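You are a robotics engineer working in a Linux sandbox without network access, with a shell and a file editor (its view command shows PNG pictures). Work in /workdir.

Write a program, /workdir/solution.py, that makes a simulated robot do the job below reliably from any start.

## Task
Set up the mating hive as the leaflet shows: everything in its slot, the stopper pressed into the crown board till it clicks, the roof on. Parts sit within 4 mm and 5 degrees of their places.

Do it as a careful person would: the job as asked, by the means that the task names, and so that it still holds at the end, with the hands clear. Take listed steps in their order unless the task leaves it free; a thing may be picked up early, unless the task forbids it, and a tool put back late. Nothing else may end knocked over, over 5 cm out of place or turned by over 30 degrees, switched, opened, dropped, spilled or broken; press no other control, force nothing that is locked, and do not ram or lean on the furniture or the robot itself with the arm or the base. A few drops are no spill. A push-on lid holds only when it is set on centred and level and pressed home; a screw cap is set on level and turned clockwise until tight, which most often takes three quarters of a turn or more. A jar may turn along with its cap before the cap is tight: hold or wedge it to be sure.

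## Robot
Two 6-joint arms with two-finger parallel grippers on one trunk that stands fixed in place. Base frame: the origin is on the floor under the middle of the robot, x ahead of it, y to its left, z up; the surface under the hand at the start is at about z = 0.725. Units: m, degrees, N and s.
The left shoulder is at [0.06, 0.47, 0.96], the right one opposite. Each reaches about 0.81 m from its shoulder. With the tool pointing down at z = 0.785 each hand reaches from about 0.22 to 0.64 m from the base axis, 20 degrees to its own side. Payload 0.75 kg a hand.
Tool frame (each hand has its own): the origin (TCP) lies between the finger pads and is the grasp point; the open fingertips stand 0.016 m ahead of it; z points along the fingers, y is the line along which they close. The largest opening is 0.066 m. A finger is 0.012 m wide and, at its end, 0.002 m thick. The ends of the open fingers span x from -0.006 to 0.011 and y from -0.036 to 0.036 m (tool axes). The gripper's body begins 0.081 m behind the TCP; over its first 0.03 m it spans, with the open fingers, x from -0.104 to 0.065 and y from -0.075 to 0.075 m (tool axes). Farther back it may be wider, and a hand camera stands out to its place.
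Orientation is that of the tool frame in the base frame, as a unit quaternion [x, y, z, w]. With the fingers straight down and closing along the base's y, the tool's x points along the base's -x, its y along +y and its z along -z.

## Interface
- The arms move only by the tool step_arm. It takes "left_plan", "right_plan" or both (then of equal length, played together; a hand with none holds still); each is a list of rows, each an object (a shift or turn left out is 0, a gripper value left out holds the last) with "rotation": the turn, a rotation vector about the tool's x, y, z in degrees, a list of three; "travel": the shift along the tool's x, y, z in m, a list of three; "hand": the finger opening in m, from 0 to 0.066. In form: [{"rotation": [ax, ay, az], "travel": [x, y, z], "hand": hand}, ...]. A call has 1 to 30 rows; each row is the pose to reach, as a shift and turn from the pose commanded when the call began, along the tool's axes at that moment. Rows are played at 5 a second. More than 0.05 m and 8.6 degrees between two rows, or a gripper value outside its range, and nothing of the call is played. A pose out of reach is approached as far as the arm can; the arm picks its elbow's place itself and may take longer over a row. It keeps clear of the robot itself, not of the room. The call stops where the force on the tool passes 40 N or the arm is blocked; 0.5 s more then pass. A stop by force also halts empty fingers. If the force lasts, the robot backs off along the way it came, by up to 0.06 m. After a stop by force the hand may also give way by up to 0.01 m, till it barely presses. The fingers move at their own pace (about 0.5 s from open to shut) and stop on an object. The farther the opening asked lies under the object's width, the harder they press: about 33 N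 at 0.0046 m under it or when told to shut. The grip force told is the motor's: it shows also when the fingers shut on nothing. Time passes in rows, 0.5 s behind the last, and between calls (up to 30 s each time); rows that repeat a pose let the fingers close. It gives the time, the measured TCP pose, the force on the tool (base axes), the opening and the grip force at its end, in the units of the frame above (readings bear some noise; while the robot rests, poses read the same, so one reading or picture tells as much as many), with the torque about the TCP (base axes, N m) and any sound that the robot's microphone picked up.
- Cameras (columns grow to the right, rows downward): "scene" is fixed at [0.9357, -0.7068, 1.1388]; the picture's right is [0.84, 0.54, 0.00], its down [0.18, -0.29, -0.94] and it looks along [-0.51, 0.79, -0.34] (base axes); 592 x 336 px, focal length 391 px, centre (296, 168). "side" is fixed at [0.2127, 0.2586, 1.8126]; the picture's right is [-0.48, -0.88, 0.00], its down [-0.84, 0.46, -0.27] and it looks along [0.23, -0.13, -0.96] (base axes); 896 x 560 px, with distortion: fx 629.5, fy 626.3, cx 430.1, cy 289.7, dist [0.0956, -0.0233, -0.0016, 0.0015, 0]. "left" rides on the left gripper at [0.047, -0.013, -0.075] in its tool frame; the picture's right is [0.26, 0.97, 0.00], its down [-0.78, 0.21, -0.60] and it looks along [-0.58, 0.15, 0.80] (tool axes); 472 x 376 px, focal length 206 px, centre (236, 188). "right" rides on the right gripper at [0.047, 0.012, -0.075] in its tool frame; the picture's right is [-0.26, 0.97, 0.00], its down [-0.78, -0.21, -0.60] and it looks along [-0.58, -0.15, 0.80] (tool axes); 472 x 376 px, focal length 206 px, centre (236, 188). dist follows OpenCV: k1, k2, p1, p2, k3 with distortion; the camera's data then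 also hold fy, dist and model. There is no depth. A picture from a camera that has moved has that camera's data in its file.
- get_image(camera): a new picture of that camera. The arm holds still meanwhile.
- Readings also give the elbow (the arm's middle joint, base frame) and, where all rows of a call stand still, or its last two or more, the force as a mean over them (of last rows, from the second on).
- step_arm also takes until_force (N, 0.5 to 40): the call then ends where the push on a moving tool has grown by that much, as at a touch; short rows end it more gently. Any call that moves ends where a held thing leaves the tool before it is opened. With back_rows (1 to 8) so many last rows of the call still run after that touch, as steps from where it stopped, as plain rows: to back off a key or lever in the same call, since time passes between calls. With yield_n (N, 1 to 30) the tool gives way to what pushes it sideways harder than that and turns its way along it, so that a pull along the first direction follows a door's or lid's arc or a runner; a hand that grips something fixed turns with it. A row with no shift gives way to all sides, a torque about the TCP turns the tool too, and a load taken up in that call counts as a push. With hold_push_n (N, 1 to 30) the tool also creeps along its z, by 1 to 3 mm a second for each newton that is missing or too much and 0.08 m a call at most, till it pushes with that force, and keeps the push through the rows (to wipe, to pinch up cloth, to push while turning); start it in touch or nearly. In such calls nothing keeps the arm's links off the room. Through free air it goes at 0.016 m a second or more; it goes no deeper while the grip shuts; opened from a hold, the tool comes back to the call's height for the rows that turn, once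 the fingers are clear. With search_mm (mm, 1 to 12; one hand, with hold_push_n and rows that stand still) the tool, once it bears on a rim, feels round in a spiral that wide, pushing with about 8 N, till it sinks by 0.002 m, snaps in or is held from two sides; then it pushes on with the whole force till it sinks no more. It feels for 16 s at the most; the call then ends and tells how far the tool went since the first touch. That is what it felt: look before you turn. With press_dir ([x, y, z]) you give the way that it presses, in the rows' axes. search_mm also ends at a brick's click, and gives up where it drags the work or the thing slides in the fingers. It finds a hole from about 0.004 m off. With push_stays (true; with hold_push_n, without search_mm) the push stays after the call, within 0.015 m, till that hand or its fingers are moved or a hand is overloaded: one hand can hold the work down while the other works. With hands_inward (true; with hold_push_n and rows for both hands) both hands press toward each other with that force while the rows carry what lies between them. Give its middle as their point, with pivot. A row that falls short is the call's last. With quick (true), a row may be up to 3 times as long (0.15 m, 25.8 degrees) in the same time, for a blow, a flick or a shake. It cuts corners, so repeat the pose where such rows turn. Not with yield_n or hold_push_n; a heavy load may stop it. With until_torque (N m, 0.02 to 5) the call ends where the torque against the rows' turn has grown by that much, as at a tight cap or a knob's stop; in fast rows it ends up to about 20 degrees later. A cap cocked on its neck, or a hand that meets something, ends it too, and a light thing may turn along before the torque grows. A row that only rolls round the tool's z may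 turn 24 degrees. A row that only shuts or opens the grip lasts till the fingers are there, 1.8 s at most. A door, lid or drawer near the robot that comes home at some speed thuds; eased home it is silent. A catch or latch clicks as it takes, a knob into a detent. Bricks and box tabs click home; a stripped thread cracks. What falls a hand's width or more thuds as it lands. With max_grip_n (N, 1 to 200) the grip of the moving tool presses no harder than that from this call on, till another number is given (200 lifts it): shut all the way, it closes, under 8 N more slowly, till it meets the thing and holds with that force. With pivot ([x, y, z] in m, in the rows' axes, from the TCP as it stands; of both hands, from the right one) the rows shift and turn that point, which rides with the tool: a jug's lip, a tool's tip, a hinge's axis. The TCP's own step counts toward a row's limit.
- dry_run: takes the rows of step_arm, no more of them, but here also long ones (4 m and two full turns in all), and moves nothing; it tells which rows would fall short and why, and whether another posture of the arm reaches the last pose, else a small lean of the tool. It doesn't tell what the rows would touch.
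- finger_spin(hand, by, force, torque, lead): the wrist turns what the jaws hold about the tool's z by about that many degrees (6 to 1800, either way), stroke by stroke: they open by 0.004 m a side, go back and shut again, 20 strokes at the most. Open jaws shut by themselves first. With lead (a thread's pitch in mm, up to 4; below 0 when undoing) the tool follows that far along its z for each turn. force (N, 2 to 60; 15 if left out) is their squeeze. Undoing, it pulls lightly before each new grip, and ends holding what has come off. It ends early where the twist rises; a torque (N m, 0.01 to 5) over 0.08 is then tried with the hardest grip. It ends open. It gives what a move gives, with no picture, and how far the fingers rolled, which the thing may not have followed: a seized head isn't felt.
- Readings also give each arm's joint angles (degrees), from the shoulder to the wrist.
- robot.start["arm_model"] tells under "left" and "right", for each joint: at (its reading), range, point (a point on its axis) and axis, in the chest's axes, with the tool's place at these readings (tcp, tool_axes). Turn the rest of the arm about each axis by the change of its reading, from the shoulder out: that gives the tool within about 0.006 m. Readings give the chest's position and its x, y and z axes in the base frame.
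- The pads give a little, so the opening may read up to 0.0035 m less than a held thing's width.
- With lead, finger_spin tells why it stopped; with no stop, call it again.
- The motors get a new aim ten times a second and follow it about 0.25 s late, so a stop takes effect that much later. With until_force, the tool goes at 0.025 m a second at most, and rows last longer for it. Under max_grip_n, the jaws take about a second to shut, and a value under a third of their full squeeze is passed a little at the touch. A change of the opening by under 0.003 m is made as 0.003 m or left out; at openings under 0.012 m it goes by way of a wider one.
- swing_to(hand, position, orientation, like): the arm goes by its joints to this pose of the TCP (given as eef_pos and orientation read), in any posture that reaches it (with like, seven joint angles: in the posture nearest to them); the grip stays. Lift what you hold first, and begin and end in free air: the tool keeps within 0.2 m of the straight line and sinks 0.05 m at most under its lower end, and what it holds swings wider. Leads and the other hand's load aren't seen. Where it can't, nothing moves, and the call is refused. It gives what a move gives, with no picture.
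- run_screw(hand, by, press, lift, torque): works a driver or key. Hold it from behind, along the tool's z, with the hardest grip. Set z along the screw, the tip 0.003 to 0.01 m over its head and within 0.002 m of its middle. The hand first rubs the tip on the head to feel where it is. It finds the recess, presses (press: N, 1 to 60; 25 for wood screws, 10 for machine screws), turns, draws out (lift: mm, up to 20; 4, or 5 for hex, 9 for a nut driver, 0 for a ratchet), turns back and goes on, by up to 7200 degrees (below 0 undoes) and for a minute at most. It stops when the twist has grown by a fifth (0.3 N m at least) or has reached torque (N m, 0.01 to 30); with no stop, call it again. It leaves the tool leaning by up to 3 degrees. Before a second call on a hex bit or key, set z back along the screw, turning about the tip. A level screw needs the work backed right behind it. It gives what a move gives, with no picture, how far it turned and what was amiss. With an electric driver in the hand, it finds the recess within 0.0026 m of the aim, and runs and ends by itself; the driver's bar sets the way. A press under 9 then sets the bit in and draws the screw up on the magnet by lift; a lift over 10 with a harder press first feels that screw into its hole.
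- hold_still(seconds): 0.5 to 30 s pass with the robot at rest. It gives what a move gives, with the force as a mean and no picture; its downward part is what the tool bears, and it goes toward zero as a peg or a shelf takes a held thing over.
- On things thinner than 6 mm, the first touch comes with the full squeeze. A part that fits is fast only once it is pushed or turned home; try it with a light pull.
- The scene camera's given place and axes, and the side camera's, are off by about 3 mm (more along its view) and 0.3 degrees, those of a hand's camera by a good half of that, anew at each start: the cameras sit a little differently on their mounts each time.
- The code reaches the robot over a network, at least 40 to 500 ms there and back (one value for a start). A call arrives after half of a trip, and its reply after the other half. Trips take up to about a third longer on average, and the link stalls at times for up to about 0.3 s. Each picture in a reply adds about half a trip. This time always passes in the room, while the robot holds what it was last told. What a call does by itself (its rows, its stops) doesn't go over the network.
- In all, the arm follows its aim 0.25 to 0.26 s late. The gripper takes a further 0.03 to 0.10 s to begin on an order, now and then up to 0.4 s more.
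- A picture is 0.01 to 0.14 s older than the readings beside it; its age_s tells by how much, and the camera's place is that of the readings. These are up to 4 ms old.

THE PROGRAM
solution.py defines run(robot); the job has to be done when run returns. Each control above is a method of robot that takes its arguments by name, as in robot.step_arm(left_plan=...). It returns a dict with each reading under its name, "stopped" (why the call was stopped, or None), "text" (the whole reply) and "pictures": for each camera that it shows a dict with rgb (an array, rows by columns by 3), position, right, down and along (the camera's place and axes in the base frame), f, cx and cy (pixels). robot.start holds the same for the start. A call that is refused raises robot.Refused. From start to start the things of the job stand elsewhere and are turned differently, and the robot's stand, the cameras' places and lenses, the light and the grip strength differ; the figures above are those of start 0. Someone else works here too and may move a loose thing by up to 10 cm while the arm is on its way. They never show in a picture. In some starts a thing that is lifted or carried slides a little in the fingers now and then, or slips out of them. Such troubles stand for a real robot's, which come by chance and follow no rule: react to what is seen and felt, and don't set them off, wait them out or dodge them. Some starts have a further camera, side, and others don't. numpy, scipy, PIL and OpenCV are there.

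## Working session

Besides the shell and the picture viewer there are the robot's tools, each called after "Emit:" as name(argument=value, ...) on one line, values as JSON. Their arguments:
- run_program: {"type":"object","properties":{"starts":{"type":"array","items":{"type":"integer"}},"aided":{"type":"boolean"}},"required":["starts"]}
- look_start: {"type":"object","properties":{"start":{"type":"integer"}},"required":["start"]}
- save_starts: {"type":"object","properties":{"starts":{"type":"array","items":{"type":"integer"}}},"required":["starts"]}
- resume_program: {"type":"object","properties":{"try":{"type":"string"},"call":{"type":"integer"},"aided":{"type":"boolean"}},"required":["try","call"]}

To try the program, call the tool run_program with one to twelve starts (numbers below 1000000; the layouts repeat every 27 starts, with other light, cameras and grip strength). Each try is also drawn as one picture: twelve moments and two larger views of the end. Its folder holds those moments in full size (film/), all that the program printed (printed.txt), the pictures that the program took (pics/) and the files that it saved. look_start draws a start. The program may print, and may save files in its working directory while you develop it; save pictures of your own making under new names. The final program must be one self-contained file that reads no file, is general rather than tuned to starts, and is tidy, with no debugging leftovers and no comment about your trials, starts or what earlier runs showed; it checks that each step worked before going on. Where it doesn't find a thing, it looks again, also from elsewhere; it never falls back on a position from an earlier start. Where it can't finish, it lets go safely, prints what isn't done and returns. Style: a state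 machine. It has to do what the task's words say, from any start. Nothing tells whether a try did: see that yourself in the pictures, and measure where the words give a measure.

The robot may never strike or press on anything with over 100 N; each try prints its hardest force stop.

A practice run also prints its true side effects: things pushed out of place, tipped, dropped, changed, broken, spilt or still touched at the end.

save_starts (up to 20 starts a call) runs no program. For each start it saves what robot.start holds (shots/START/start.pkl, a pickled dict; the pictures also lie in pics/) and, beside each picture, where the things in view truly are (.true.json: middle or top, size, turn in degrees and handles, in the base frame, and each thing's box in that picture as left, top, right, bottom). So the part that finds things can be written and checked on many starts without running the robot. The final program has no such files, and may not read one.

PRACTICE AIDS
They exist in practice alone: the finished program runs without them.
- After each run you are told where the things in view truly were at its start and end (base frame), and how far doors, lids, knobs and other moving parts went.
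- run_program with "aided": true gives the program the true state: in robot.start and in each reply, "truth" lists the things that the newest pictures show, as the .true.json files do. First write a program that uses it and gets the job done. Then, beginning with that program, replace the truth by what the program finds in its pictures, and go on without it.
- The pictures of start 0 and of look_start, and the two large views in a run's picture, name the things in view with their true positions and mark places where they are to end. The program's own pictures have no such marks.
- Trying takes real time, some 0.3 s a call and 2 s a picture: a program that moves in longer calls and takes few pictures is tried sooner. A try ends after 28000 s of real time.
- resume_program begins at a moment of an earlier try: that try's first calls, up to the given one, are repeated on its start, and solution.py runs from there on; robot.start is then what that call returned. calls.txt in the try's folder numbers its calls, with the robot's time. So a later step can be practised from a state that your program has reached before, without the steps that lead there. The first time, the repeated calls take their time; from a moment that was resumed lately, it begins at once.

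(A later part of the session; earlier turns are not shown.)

```bash
cd /workdir; ls runs | tail -15; cat runs/071_start3061/log.txt | head -150
```

```text
068_start3057
069_start3050
070_start3050
071_start3055
071_start3058
071_start3059
071_start3060
071_start3061
071_start3062
071_start3063
071_start3064
071_start3065
071_start3066
071_start3067
071_start3068
   3     4s spot crown board 1 True 0.75/144 [0.57 0.37 0.74] 0.4s board[11.  9.  0.] y+0 t0/0
   5    12s match l board 0.74/152  0.2s board[ 9. 10.  0.] y+1 t0/0
   5    12s spot mating hive 1 True 0.66/433 [0.39 0.07 0.78] 0.9s hive[16.  6.  0.] y+2 t0/0
   7    18s match l hive 0.72/301 board 0.78/111  0.2s hive[17.  6.  0.] y+2 t0/0 board[10.  9.  0.] y+2 t0/0
   7    18s spot hive roof 1 True 0.52/190 [0.36 0.37 0.76] 0.4s roof[ 9.  4. -0.] y+1 t0/0
   9    26s match l hive 0.70/209 roof 0.39/199 board 0.74/134  0.4s hive[17.  5.  0.] y+1 t0/0 roof[10.  5. -0.] y+1 t0/0
  11    31s match l hive 0.57/214 roof 0.37/155 board 0.77/161  0.4s hive[18.  5.  0.] y+2 t0/0 roof[11.  5. -0.] y+1 t0/0
  15    40s match r hive 0.60/262  0.3s hive[19.  9.  0.] y-3 t0/0 roof[11.  5. -0.] y+1 t0/0
  15    40s spot frame holder 1 True 0.39/95 [ 0.51 -0.23  0.74] 2.0s holder[4. 1. 0.] y-3 t0/0
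  17    46s match r hive 0.62/269 roof 0.74/49 holder 0.41/195 board 0.73/60 exclud 0.27/43 fr1 0.48/50 fr2 0.81/55 fr3 0.69/63 fr4 0.65/73  1.0s hive[8. 6. 0.] y-1 t0/0 roof[13.  6. -0.] y-1 t0/0
  17    46s spot fondant feeder 1 True 0.58/79 [ 0.32 -0.14  0.77] 0.3s feeder[5. 7. 0.] y-1 t0/0
  19    52s match r hive 0.75/140 holder 0.45/110 feeder 0.63/95 exclud 0.32/24 fr3 0.49/74 fr4 0.65/42  0.8s hive[8. 3. 0.] y-0 t0/0 roof[10.  3. -0.] y-1 t0/0
  21    58s match r hive 0.57/115 roof 0.67/47 holder 0.46/67 board 0.72/57 feeder 0.67/42 exclud 0.43/14 fr1 0.47/71 fr2 0.50/71 fr3 0.52/77 fr4 0.57/63  1.2s hive[8. 1. 0.] y-0 t0/0 roof[ 9. -1. -0.] y-0 t0/0
  23    63s match r hive 0.54/139 roof 0.54/30 holder 0.39/72 board 0.75/78 feeder 0.67/20 exclud 0.43/57 fr1 0.74/86 fr2 0.59/87 fr3 0.57/93 fr4 0.52/97  1.1s hive[8. 1. 0.] y-0 t0/0 roof[10. -2. -0.] y-0 t0/0
  24    70s spot mating hive 10 True 0.67/916 [0.39 0.06 0.78] 5.9s hive[ 8. -3.  0.] y-0 t0/0
  24    70s spot leaflet 10 True 0.50/371 [ 0.72 -0.02  0.86] 2.1s 
  24    70s spot slide holder 10 True 0.74/250 [ 0.36 -0.25  0.74] 1.9s holder[ 3. -2.  0.] y-0 t0/0
  24    70s spot stopper 10 True 0.64/67 [ 0.65 -0.32  0.74] 1.4s stoppe[ 2. -5.  0.] y-7 t0/0
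  24    70s spot entrance slide 10 True 0.59/78 [ 0.59 -0.06  0.73] 9.7s slide[ 5. -5.  1.] y+0 t64/64
  26    97s match r hive 0.53/188 roof 0.44/4 leafle 0.55/196 holder 0.48/56 stoppe 0.71/36 fr1 0.87/66 fr2 0.64/58 fr3 0.63/105 fr4 0.52/23  0.9s hive[ 8. -2.  0.] y-0 t0/0 roof[11. -2. -0.] y-0 t0/0
  29   107s match l hive 0.48/36 leafle 0.41/121 holder 0.71/81 board 0.79/20 stoppe 0.79/28 fr1 0.75/142 fr2 0.81/108 fr3 0.83/98 fr4 0.69/91  1.8s hive[ 8. -3.  0.] y-1 t0/0 roof[10. -2. -0.] y-0 t0/0
  29   107s spot entrance slide 2 True 0.61/97 [ 0.59 -0.06  0.73] 7.9s slide[ 7. -5.  1.] y+0 t64/64
  29   107s ALL hive[ 7. -3.  0.] y-1 t0/0 roof[10. -2. -0.] y-0 t0/0 holder[ 5. -5.  0.] y-0 t0/0 board[ 9. -7.  0.] y-1 t0/0 feeder[ 7. -0.  0.] y-1 t0/0 holder[ 3. -2.  0.] y-0 t0/0 slide[ 7. -5.  1.] y+0 t64/64 stoppe[ 4. -5.  0.] y-11 t0/0 exclud[ 3. -3.  0.] y-0 t3/2 fr1[ 5. -3.  1.] y-1 t1/0 fr2[ 5. -3. -0.] y-1 t1/0 fr3[ 5. -6. -1.] y-1 t1/0 fr4[ 6. -6. -1.] y+1 t1/0 [array([ 0.65,  0.04, -0.36, -2.99, -2.14, -1.88]), array([-1.59,  0.15,  0.26,  2.71, -1.39, -6.43])]
Sliding the hive within reach
  29   107s take left mating hive tilt 0 q [ -48.   51.   57.    0.   72. -133.] w 14.0
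  31   142s match l hive 0.56/582  0.3s hive[ 7. -4.  0.] y-0 t0/0 feeder[ 7. -0.  0.] y-1 t0/0
  34   147s match l hive 0.02/346 LOST ['mating hive'] 0.3s hive[88.  2.  0.] y-11 t0/0
Trouble: not where it was: mating hive
  37   152s match l roof 0.52/171 leafle 0.65/26 board 0.73/124 slide 0.79/12  0.6s roof[ 7. -5. -0.] y-0 t0/0
  39   156s match l roof 0.54/186 board 0.74/54  0.8s roof[ 8. -5. -0.] y-0 t0/0
  39   156s spot mating hive 2 True 0.59/1050 [0.3  0.05 0.78] 2.8s hive[ 8. -6. -0.] y-0 t0/0
Taking the entrance slide
  39   156s take right entrance slide tilt 35 q [ 46.  68.  41. -35.  54.  79.] w 53.2
  43   183s match r leafle 0.53/194 holder 0.67/166 slide 0.55/64 fr1 0.73/186 fr2 0.74/58 fr3 0.72/17  0.4s holder[ 7. -6.  0.] y-0 t0/0
  45   186s match r slide 0.51/73  0.1s slide[10. -6. -0.] y-0 t64/64
  50   195s    lower False [1.9 0.6 5. ] miss 2.8 F [4.1, 4.5, -3.1]
Trouble: the fingers met something on their way to the entrance slide
Taking the entrance slide
  53   201s take right entrance slide tilt 47 q [ 50.  69.  44. -53.  53.  95.] w 53.2
  55   233s match r slide 0.58/49  0.1s slide[ 9. -6. -0.] y-0 t64/64
  60   242s    lower True [0.5 0.3 3.3] miss 1.4 F [6.8, 7.9, -4.7]
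  61   243s    width 48.7
  64   247s match r slide 0.53/43  0.1s slide[ 10. -11.   1.] y-9 t73/66
Laying it where it is easier to take
   [65] heard: thud | stopped in row 9 (right hand): the held thing left the tool; the commanded pose is now the measured one
Trouble: the right arm was stopped (stopped in row 9 (right hand): the held thing left the tool; the commanded pose is now the measured one)
  69   257s match r leafle 0.45/125 holder 0.63/176 board 0.67/85 stoppe 0.72/6 exclud 0.19/10 fr1 0.70/211 fr2 0.71/188 fr3 0.75/157 fr4 0.72/80  0.9s hive[ 8. -5. -0.] y-0 t0/0 roof[10. -6. -0.] y-0 t0/0
  71   261s match r roof 0.49/80 leafle 0.60/149 holder 0.47/72 board 0.65/29 fr1 0.78/44 fr2 0.64/93 fr3 0.65/98  0.8s hive[ 8. -5. -0.] y-0 t0/0 roof[13. -7. -0.] y-1 t0/0
  71   261s spot entrance slide 2 True 0.66/100 [ 0.59 -0.06  0.74] 7.3s slide[ 7. -7. -0.] y-1 t90/90
Pushing the entrance slide to where it is easier to take
  73   295s match r leafle 0.74/99 slide 0.52/136  0.2s holder[ 5. -7.  0.] y-0 t0/0
  76   300s match r slide 0.56/184  0.1s slide[ 8. -7.  1.] y-1 t90/90
  81   309s    lower True [1.3 0.5 2.8] miss 1.7 F [6.6, 8.1, -5.0]
  89   324s match r hive 0.48/44 roof 0.59/34 leafle 0.68/144 holder 0.49/65 board 0.58/98 feeder 0.58/10 fr1 0.83/80 fr2 0.46/23  0.8s hive[12. -1. -0.] y-2 t0/0 roof[13. -9. -0.] y-1 t0/0
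  92   333s match l leafle 0.35/109 holder 0.71/117 board 0.64/16 stoppe 0.64/16 fr1 0.74/184 fr2 0.78/137 fr3 0.83/124 fr4 0.71/118 LOST ['queen excluder'] 1.9s hive[12. -1. -0.] y-2 t0/0 roof[13. -9. -0.] y-1 t0/0
  92   333s spot frame holder 2 True 0.63/182 [ 0.51 -0.24  0.74] 4.5s holder[ 5. -6.  0.] y+0 t0/0
  92   333s spot entrance slide 2 True 0.71/108 [ 0.59 -0.06  0.74] 7.0s slide[ 6. -7. -0.] y-1 t90/90
Sliding the hive within reach
  92   333s take left mating hive tilt 0 q [ -54.   40.   78.    0.   62. -150.] w 14.0
  94   369s match l hive 0.58/564  0.3s hive[ 8. -5. -0.] y-0 t0/0 feeder[ 8. -5.  0.] y+1 t0/0
  97   374s match l hive 0.51/407  0.2s hive[ 8. -4. -0.] y-0 t0/0
 103   384s    lower True [-0.9  1.6 -1. ] miss 2.0 F [-2.9, 4.9, 0.8]
 104   385s    width 13.9
 106   388s match l hive 0.53/224  0.3s hive[ 8. -4. -2.] y+0 t1/0
 108   391s match l hive 0.59/224  0.2s hive[ 8. -4. -1.] y+0 t0/0
 110   395s match l hive 0.58/222  0.3s hive[ 9. -5. -0.] y-1 t0/0
 118   409s match l hive 0.65/663  0.3s hive[ 9. -4.  0.] y-1 t0/0
Pushing the entrance slide to where it is easier to take
 120   445s match r leafle 0.75/100 slide 0.52/109  0.2s holder[ 5. -5.  0.] y+0 t0/0
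 123   449s match r slide 0.52/182  0.1s slide[ 7. -6.  0.] y-0 t90/90
 125   454s    lower True [-0.8  0.4  0.1] miss 0.9 F [-5.7, -5.0, 2.5]
 133   474s match l hive 0.57/263 roof 0.42/12 leafle 0.66/123 holder 0.68/140 board 0.67/81 feeder 0.51/41 fr1 0.64/148  0.9s hive[ 7. -2.  0.] y-1 t0/0 roof[ 9. -3. -0.] y-0 t0/0
 137   486s match r hive 0.78/99 leafle 0.54/180 holder 0.54/72 stoppe 0.67/34 fr1 0.84/73 fr2 0.70/87 fr3 0.72/130 fr4 0.52/34  1.1s hive[ 7. -3.  0.] y-0 t0/0 roof[ 9. -3. -0.] y-0 t0/0
 137   486s spot entrance slide 2 True 0.73/111 [ 0.58 -0.05  0.74] 6.9s slide[ 6. -4. -0.] y-1 t90/90
Sliding the hive within reach
 138   519s take left mating hive tilt 0 q [-54.  48.  63.   0.  69. -77.] w 14.0
 140   524s match l hive 0.69/512  0.2s hive[ 9. -5.  0.] y-0 t0/0
 143   529s match l hive 0.61/406  0.2s hive[ 9. -5.  0.] y-0 t0/0
 147   536s    lower True [0.5 0.1 0.5] miss 0.5 F [2.0, -0.5, 1.9]
 148   537s    width 13.9
 150   540s match l hive 0.56/216  0.2s hive[ 9. -5. -0.] y+0 t0/0
 158   555s match l hive 0.63/739  0.3s hive[10. -5.  0.] y-0 t0/0
Pushing the entrance slide to where it is easier to take
 161   590s match r leafle 0.74/97 slide 0.52/121  0.3s holder[ 5. -4.  0.] y-0 t0/0
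 164   594s match r slide 0.56/184  0.1s slide[ 7. -4.  0.] y-0 t90/90
 166   599s    lower True [ 0.5  0.3 -0.1] miss 0.7 F [-5.4, -6.1, 2.9]
 174   615s match r hive 0.70/110 roof 0.68/15 leafle 0.69/144 holder 0.46/65 board 0.62/68 feeder 0.69/15 fr1 0.81/80 fr2 0.46/25  0.7s hive[ 8. -4.  0.] y-0 t0/0 roof[ 9. -7. -0.] y-1 t0/0
 177   624s match l hive 0.58/205 leafle 0.36/110 holder 0.75/119 board 0.65/14 stoppe 0.65/13 fr1 0.73/189 fr2 0.79/136 fr3 0.83/131 fr4 0.73/128 LOST ['queen excluder'] 1.7s hive[ 8. -4.  0.] y+0 t0/0 roof[10. -7. -0.] y-1 t0/0
 177   624s spot frame holder 2 True 0.65/183 [ 0.51 -0.24  0.74] 4.5s holder[ 6. -4.  0.] y+0 t0/0
 177   624s spot entrance slide 2 True 0.73/109 [ 0.58 -0.06  0.74] 5.8s slide[ 8. -5. -0.] y-0 t90/90
Pushing the entrance slide to where it is easier to take
 180   664s match r leafle 0.74/99 slide 0.54/139  0.3s holder[ 6. -5.  0.] y+0 t0/0
 183   669s match r slide 0.60/181  0.1s slide[ 9. -5.  0.] y+0 t90/90
 186   675s    lower True [0.2 1.  0.8] miss 1.2 F [6.5, 7.2, -4.3]
 194   691s match r hive 0.71/113 roof 0.67/15 leafle 0.70/145 holder 0.44/68 board 0.62/65 feeder 0.68/17 fr1 0.83/81 fr2 0.44/28  0.9s hive[ 8. -5.  0.] y-0 t0/0 roof[10. -9. -0.] y-0 t0/0
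 197   700s match l hive 0.71/132 leafle 0.39/170 holder 0.68/193 exclud 0.25/44 fr1 0.72/170 fr2 0.76/119 fr3 0.77/113 fr4 0.73/107  1.0s hive[ 9. -3.  0.] y-0 t0/0 roof[10. -9. -0.] y-0 t0/0
 197   700s spot entrance slide 2 True 0.70/110 [ 0.58 -0.06  0.74] 6.5s slide[ 7. -4. -0.] y+0 t90/90
Pushing the entrance slide to where it is easier to take
 200   740s match r leafle 0.60/132 slide 0.54/115  0.3s holder[ 7. -3.  0.] y-0 t0/0
 203   745s match r slide 0.68/159  0.1s slide[ 7. -4. -2.] y+0 t90/90
 206   751s    lower True [ 0.6  0.3 -0.5] miss 0.7 F [-3.0, -3.5, 3.0]
 214   766s match r hive 0.70/154 leafle 0.44/133 holder 0.44/74 stoppe 0.71/22 exclud 0.19/11 fr1 0.60/106 fr2 0.70/188 fr3 0.73/176 fr4 0.65/113  1.2s hive[ 8. -2.  0.] y-0 t0/0 roof[11. -8. -0.] y-0 t0/0
 217   777s match l hive 0.68/112 leafle 0.39/179 holder 0.72/169 fr1 0.70/191 fr2 0.78/129 fr3 0.81/127 fr4 0.70/121 LOST ['queen excluder'] 1.6s hive[ 8. -2.  0.] y-0 t0/0 roof[11. -8. -0.] y-0 t0/0
 217   777s spot frame holder 2 True 0.64/241 [ 0.51 -0.24  0.74] 5.5s holder[ 5. -3.  0.] y-0 t0/0
 217   777s spot entrance slide 2 True 0.66/103 [ 0.58 -0.06  0.74] 6.6s slide[ 7. -4. -0.] y-1 t90/90
Pushing the entrance slide to where it is easier to take
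 220   817s match r leafle 0.53/178 holder 0.57/44 slide 0.62/91 fr1 0.73/130  0.3s holder[ 6. -1.  0.] y-0 t0/0
 223   821s match r slide 0.49/161  0.1s slide[ 8. -2. -2.] y-1 t91/90
 227   829s    lower True [1.  1.  1.2] miss 1.6 F [7.1, 7.8, -4.0]
 234   842s match r hive 0.71/77 leafle 0.54/154 holder 0.47/77 board 0.77/28 stoppe 0.76/14 fr1 0.74/167 fr2 0.76/179 fr3 0.75/168 fr4 0.67/115  1.3s hive[ 9. -4.  0.] y+0 t0/0 roof[11. -8. -0.] y-0 t0/0
 236   847s match r hive 0.66/165 roof 0.47/25 leafle 0.58/135 holder 0.42/64 board 0.63/51 stoppe 0.70/44 fr1 0.74/77 fr2 0.83/112 fr3 0.63/47 fr4 0.56/65  0.8s hive[ 9. -2.  0.] y-0 t0/0 roof[12. -5. -0.] y-1 t0/0
 236   847s spot entrance slide 2 True 0.70/125 [ 0.58 -0.06  0.74] 5.4s slide[ 5. -4. -0.] y-1 t90/90
Pushing the entrance slide to where it is easier to take
 238   881s match r leafle 0.55/177 holder 0.60/38 slide 0.60/80 fr1 0.71/123  0.3s holder[ 3. -3.  0.] y-1 t0/0
 241   886s match r slide 0.50/158  0.1s slide[ 6. -4.  0.] y-1 t90/90
 245   893s    lower True [-0.3 -0.2  0.1] miss 0.4 F [-4.7, -5.9, 1.8]
 252   906s match r hive 0.75/116 leafle 0.47/140 holder 0.45/71 board 0.43/38 stoppe 0.73/35 exclud 0.23/2 fr1 0.64/72 fr2 0.70/141 fr3 0.73/140 fr4 0.64/86  0.6s hive[ 8. -3.  0.] y-0 t0/0 roof[12. -6. -0.] y-1 t0/0
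 254   913s match r hive 0.65/7 leafle 0.82/133 holder 0.52/74 feeder 0.78/32 holder 0.75/33 stoppe 0.75/38 fr1 0.60/234 fr2 0.74/89 fr3 0.85/56 fr4 0.42/25  0.6s hive[ 7. -3.  0.] y-0 t0/0 roof[12. -6. -0.] y-1 t0/0
 254   913s spot entrance slide 2 True 0.65/113 [ 0.58 -0.06  0.74] 5.2s slide[ 6. -5. -0.] y-1 t90/90
Trouble: no way to take the entrance slide
 256   924s match r leafle 0.71/203 holder 0.47/130 feeder 0.59/4 fr1 0.90/242 fr2 0.66/75 fr3 0.68/87 fr4 0.55/36  0.5s hive[ 6. -4.  0.] y+0 t0/0 roof[11. -7. -0.] y-1 t0/0
 258   930s match l hive 0.59/161 leafle 0.38/117 holder 0.72/85 board 0.70/18 stoppe 0.70/21 fr1 0.76/153 fr2 0.79/116 fr3 0.82/109 fr4 0.68/102 LOST ['queen excluder'] 2.0s hive[10. -2.  0.] y+0 t0/0 roof[11. -7. -0.] y-1 t0/0
 258   930s spot frame holder 2 True 0.58/235 [ 0.52 -0.24  0.74] 3.9s holder[ 8. -4.  0.] y+0 t0/0
 258   930s spot entrance slide 2 True 0.70/110 [ 0.58 -0.06  0.74] 5.4s slide[ 8. -4. -0.] y-1 t90/90
Trouble: no way to take the entrance slide
 260   946s match l hive 0.61/154 leafle 0.38/119 holder 0.71/98 board 0.60/21 stoppe 0.72/22 fr1 0.77/151 fr2 0.81/114 fr3 0.82/108 fr4 0.67/101  1.2s hive[ 9. -4.  0.] y+0 t0/0 roof[11. -7. -0.] y-1 t0/0
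 262   949s match r leafle 0.73/204 holder 0.50/117 feeder 0.76/8 fr1 0.90/211 fr2 0.67/75 fr3 0.60/87 fr4 0.59/33  0.6s hive[10. -4.  0.] y+0 t0/0 roof[11. -7. -0.] y-1 t0/0
 262   949s spot entrance slide 2 True 0.70/104 [ 0.58 -0.06  0.74] 5.3s slide[12. -3. -0.] y-0 t90/90
Trouble: no way to take the entrance slide
 264   960s match l hive 0.62/143 leafle 0.40/116 holder 0.73/76 board 0.68/20 stoppe 0.74/24 fr1 0.75/149 fr2 0.80/114 fr3 0.83/105 fr4 0.68/99  1.3s hive[10. -3.  0.] y+0 t0/0 roof[11. -7. -0.] y-1 t0/0
 266   964s match r hive 0.50/18 leafle 0.56/173 holder 0.45/119 board 0.63/112 stoppe 0.58/8 exclud 0.13/4 fr1 0.86/94 fr2 0.59/99 fr3 0.67/187 fr4 0.63/99  0.7s hive[ 9. -3.  0.] y+0 t0/0 roof[11. -7. -0.] y-1 t0/0
 266   964s spot entrance slide 2 True 0.72/122 [ 0.58 -0.06  0.74] 5.1s slide[ 7. -3. -0.] y-1 t90/90
The entrance slide has to wait till there is room
Trouble: no way to take the entrance slide
 268   975s match l hive 0.62/150 leafle 0.38/120 holder 0.73/77 board 0.73/22 stoppe 0.72/23 fr1 0.77/151 fr2 0.78/115 fr3 0.81/110 fr4 0.66/102  1.2s hive[ 9. -3.  0.] y+0 t0/0 roof[11. -7. -0.] y-1 t0/0
 271   984s match r hive 0.78/115 leafle 0.53/189 holder 0.49/61 stoppe 0.75/35 fr1 0.85/69 fr2 0.67/69 fr3 0.69/112 fr4 0.60/41  0.5s hive[ 8. -3.  0.] y-0 t0/0 roof[11. -7. -0.] y-1 t0/0
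 271   984s spot entrance slide 2 True 0.70/121 [ 0.58 -0.06  0.74] 5.2s slide[ 7. -5. -0.] y-1 t90/90
Taking the queen excluder
 271   984s take right queen excluder tilt 40 q [ 24.  23. 119. -91.  14. -77.] w 4.0
 274   997s match r holder 0.47/136 holder 0.75/111 stoppe 0.69/29 exclud 0.41/113 fr1 0.82/168 fr2 0.86/162 fr3 0.78/172 fr4 0.66/129  0.8s holder[ 5. -7.  0.] y-0 t0/0 holder[ 5. -5.  0.] y-1 t0/0
 277  1002s match r exclud 0.30/106 holder 0.44/111  0.2s exclud[ 0. -7.  3.] y-0 t4/2 holder[ 4. -7.  0.] y-0 t0/0
 280  1008s    lower True [ 0.1 -0.9 -0.5] miss 0.9 F [-3.1, -1.1, 2.0]
 281  1009s    width 2.9
 284  1014s match r exclud 0.33/71  0.1s exclud[ 2. -5.  2.] y+0 t3/3
 290  1036s match rl exclud 0.28/156 hive 0.68/635 | off [ -6.8   4.3 119. ] [0.2 0.3 0.7]  0.7s exclud[11. -3.  0.] y-0 t0/0 hive[11. -3.  0.] y+0 t0/0
 295  1044s match rl exclud 0.29/158 hive 0.67/604 | off [  0.    2.5 126.8] [ 0.6 -0.2  0.4]  0.7s exclud[11. -3.  1.] y-0 t1/1 hive[11. -3.  0.] y+0 t0/0
 298  1052s    lower True [ 0.2 -0.5 -0.2] miss 0.6 F [-5.9, -6.6, -0.5]
 300  1052s match rl exclud 0.32/156 hive 0.66/679 | off [  0.3  -0.8 108.6] [-0.1 -0.1 -0.2]  0.7s exclud[11. -3.  1.] y+0 t0/0 hive[12. -3.  0.] y+0 t0/0
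 305  1062s    lower True [ 0.3 -0.7  1.7] miss 1.1 F [7.0, 8.4, -0.2]
 307  1062s match rl exclud 0.29/162 hive 0.68/690 | off [  0.3  -0.7 104.3] [-0.1 -0.1 -0.1]  0.6s exclud[11. -3.  0.] y+0 t0/0 hive[12. -3.  0.] y+0 t0/0
```

```bash
cd /workdir; grep -n -v " match " runs/071_start3061/log.txt | sed -n '95,220p' | cut -c1-220; ls runs/071_start3061 runs/071_start3061/st | head -80
```

```text
187: 407  1225s take right comb frame 1 tilt 30 q [ 41.  34.  91. -31.  33.  59.] w 18.0
191: 419  1251s    lower True [ 0.8  0.8 -0.2] miss 1.1 F [3.0, 2.9, -2.8]
192: 420  1252s    width 17.3
195: 436  1284s    lower False [1.6 0.9 2.7] miss 2.6 F [3.9, 5.7, -1.4]
199: 453  1305s    lower True [-0.5 -1.1 -2.6] miss 2.0 F [-3.3, -5.5, 0.7]
201: 460  1313s    lower True [-0.7 -0.2  0.3] miss 1.1 F [-0.7, 0.2, 1.1]
203: 464  1318s    lower True [ 0.2 -0.9  1.4] miss 1.1 F [1.0, 1.4, 0.3]
206:Taking the comb frame 2
207: 473  1327s take right comb frame 2 tilt 29 q [  39.   27.  104.  -35.   28. -118.] w 18.0
211: 483  1348s    lower True [ 0.1 -0.5 -1.1] miss 0.6 F [-3.3, -2.2, 2.1]
212: 484  1350s    width 17.3
215: 502  1395s    lower True [ 0.6  0.1 -0.5] miss 0.7 F [-0.8, -1.1, 1.3]
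218: 515  1411s    lower True [-0.8  0.2 -0.9] miss 0.9 F [0.2, -0.1, 1.0]
220: 519  1416s    lower True [-0.7 -0.7 -0.6] miss 1.1 F [-3.7, -3.6, 0.6]
222: 523  1421s    lower True [ 0.5 -0.4  1. ] miss 1.0 F [-0.5, -0.1, 2.0]
225:Taking the comb frame 3
226: 532  1431s take right comb frame 3 tilt 20 q [  30.   29.   97.  -14.   36. -146.] w 18.0
230: 544  1461s    lower True [-0.2 -0.1  0.4] miss 0.3 F [-2.4, -1.8, 1.0]
231: 545  1462s    width 17.3
234: 563  1506s    lower True [ 0.7 -0.5 -0.5] miss 1.1 F [0.9, -1.3, 1.1]
236: 570  1515s    lower True [ 0.   0.8 -0.3] miss 0.9 F [-3.8, -8.4, 0.8]
238: 579  1527s    lower True [-0.5 -0.5 -0.8] miss 1.1 F [-3.6, -7.4, 0.4]
240: 585  1534s    lower True [-0.3 -0.2  1.2] miss 0.6 F [-1.5, -2.7, 3.8]
243:Taking the comb frame 4
244: 594  1544s take right comb frame 4 tilt 20 q [  25.   27.  101.  -10.   33. -155.] w 18.0
247: 607  1577s    lower True [-0.8 -0.8  0.3] miss 1.2 F [1.9, 1.0, -2.1]
248: 608  1578s    width 17.3
251: 620  1608s    lower False [ 1.9  1.1 76.3] miss 26.9 F [1.6, 3.9, -1.5]
254: 634  1628s    lower True [-0.2  0.3 -0.2] miss 0.6 F [0.7, 0.9, 1.1]
256: 637  1631s    lower True [0.6 0.  0.3] miss 0.7 F [0.2, 2.0, 1.6]
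258: 642  1637s    lower True [0.8 0.7 0.7] miss 1.3 F [1.0, 1.9, -3.2]
260: 648  1644s    lower True [0.6 0.6 0.7] miss 1.0 F [-0.1, -3.3, 1.6]
263:Taking the entrance slide
264: 657  1654s take right entrance slide tilt 55 q [  45.   56.   80. -115.   21.  131.] w 16.0
267: 666  1674s    lower True [-0.2  0.8  1.2] miss 1.0 F [-2.0, -2.1, 1.7]
268: 667  1675s    width 14.9
271: 680  1706s    lower True [-0.3  0.  -0.9] miss 0.5 F [-2.6, -4.4, 0.7]
273: 684  1710s    lower True [0.5 0.9 0.1] miss 1.1 F [2.6, 4.3, -3.6]
275: 691  1719s    lower True [ 0.3  0.1 -0. ] miss 0.4 F [-2.9, -3.2, 1.1]
277: 699  1730s    lower True [ 0.   0.4 -0.1] miss 0.7 F [-0.5, -1.4, 3.4]
280:Taking the crown board
281: 709  1742s take left crown board tilt 0 q [-7. 49. 73.  0. 57. 91.] w 17.0
284: 718  1763s    lower True [-1.  -0.2  1.1] miss 1.1 F [-1.4, 0.7, 1.0]
285: 719  1764s    width 17.3
288: 728  1784s    lower True [ 0.7 -0.5  0.3] miss 1.1 F [0.7, -0.3, 0.9]
290: 733  1790s    lower True [-0.3 -0.   1. ] miss 0.6 F [0.1, -0.6, 1.0]
293:Taking the stopper
294: 742  1800s take right stopper tilt 30 q [  17.   49.   79.  -17.   23. -152.] w 26.0
297: 752  1826s    lower True [ 0.5 -0.1  1.4] miss 0.7 F [-4.5, -1.0, 2.4]
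298: 753  1828s    width 24.7
301: 766  1860s    lower True [0.6 0.5 1.2] miss 1.1 F [-0.5, -2.0, 1.1]
303: 771  1866s    lower True [ 0.1  0.6 -0.3] miss 0.7 F [1.8, 2.3, 3.4]
305:   [775] heard: snap
307:Taking the hive roof
308: 784  1883s take left hive roof tilt 0 q [ -20.   17.  127.    0.   37. -126.] w 20.0
311: 793  1905s    lower True [-0.4  0.6 -0.2] miss 0.7 F [-3.0, 1.9, 0.7]
312: 794  1906s    width 19.7
315: 806  1932s    lower True [ 0.7 -0.3  0.9] miss 1.2 F [0.6, -0.5, -1.3]
318: 813  1940s    lower True [ 0.2 -0.2  0.3] miss 0.5 F [4.9, -5.9, -3.4]
321:The hive is set up
322: 824  1959s END placed ['exclud', 'feeder', 'fr1', 'fr2', 'fr3', 'fr4', 'slide', 'board', 'stoppe', 'roof'] real 2223s
runs/071_start3061:
calls.txt
cases
film
film.png
log.pkl
log.txt
ov
pics
printed.txt
snaps.pkl
solution.py
st

runs/071_start3061/st:
0029.pkl
0039.pkl
0053.pkl
0071.pkl
0092.pkl
0118.pkl
0137.pkl
0158.pkl
0177.pkl
0197.pkl
0217.pkl
0236.pkl
0254.pkl
0258.pkl
0262.pkl
0266.pkl
0271.pkl
0335.pkl
0350.pkl
0354.pkl
0407.pkl
0473.pkl
0532.pkl
0594.pkl
0657.pkl
0709.pkl
0742.pkl
0784.pkl
0822.pkl
```

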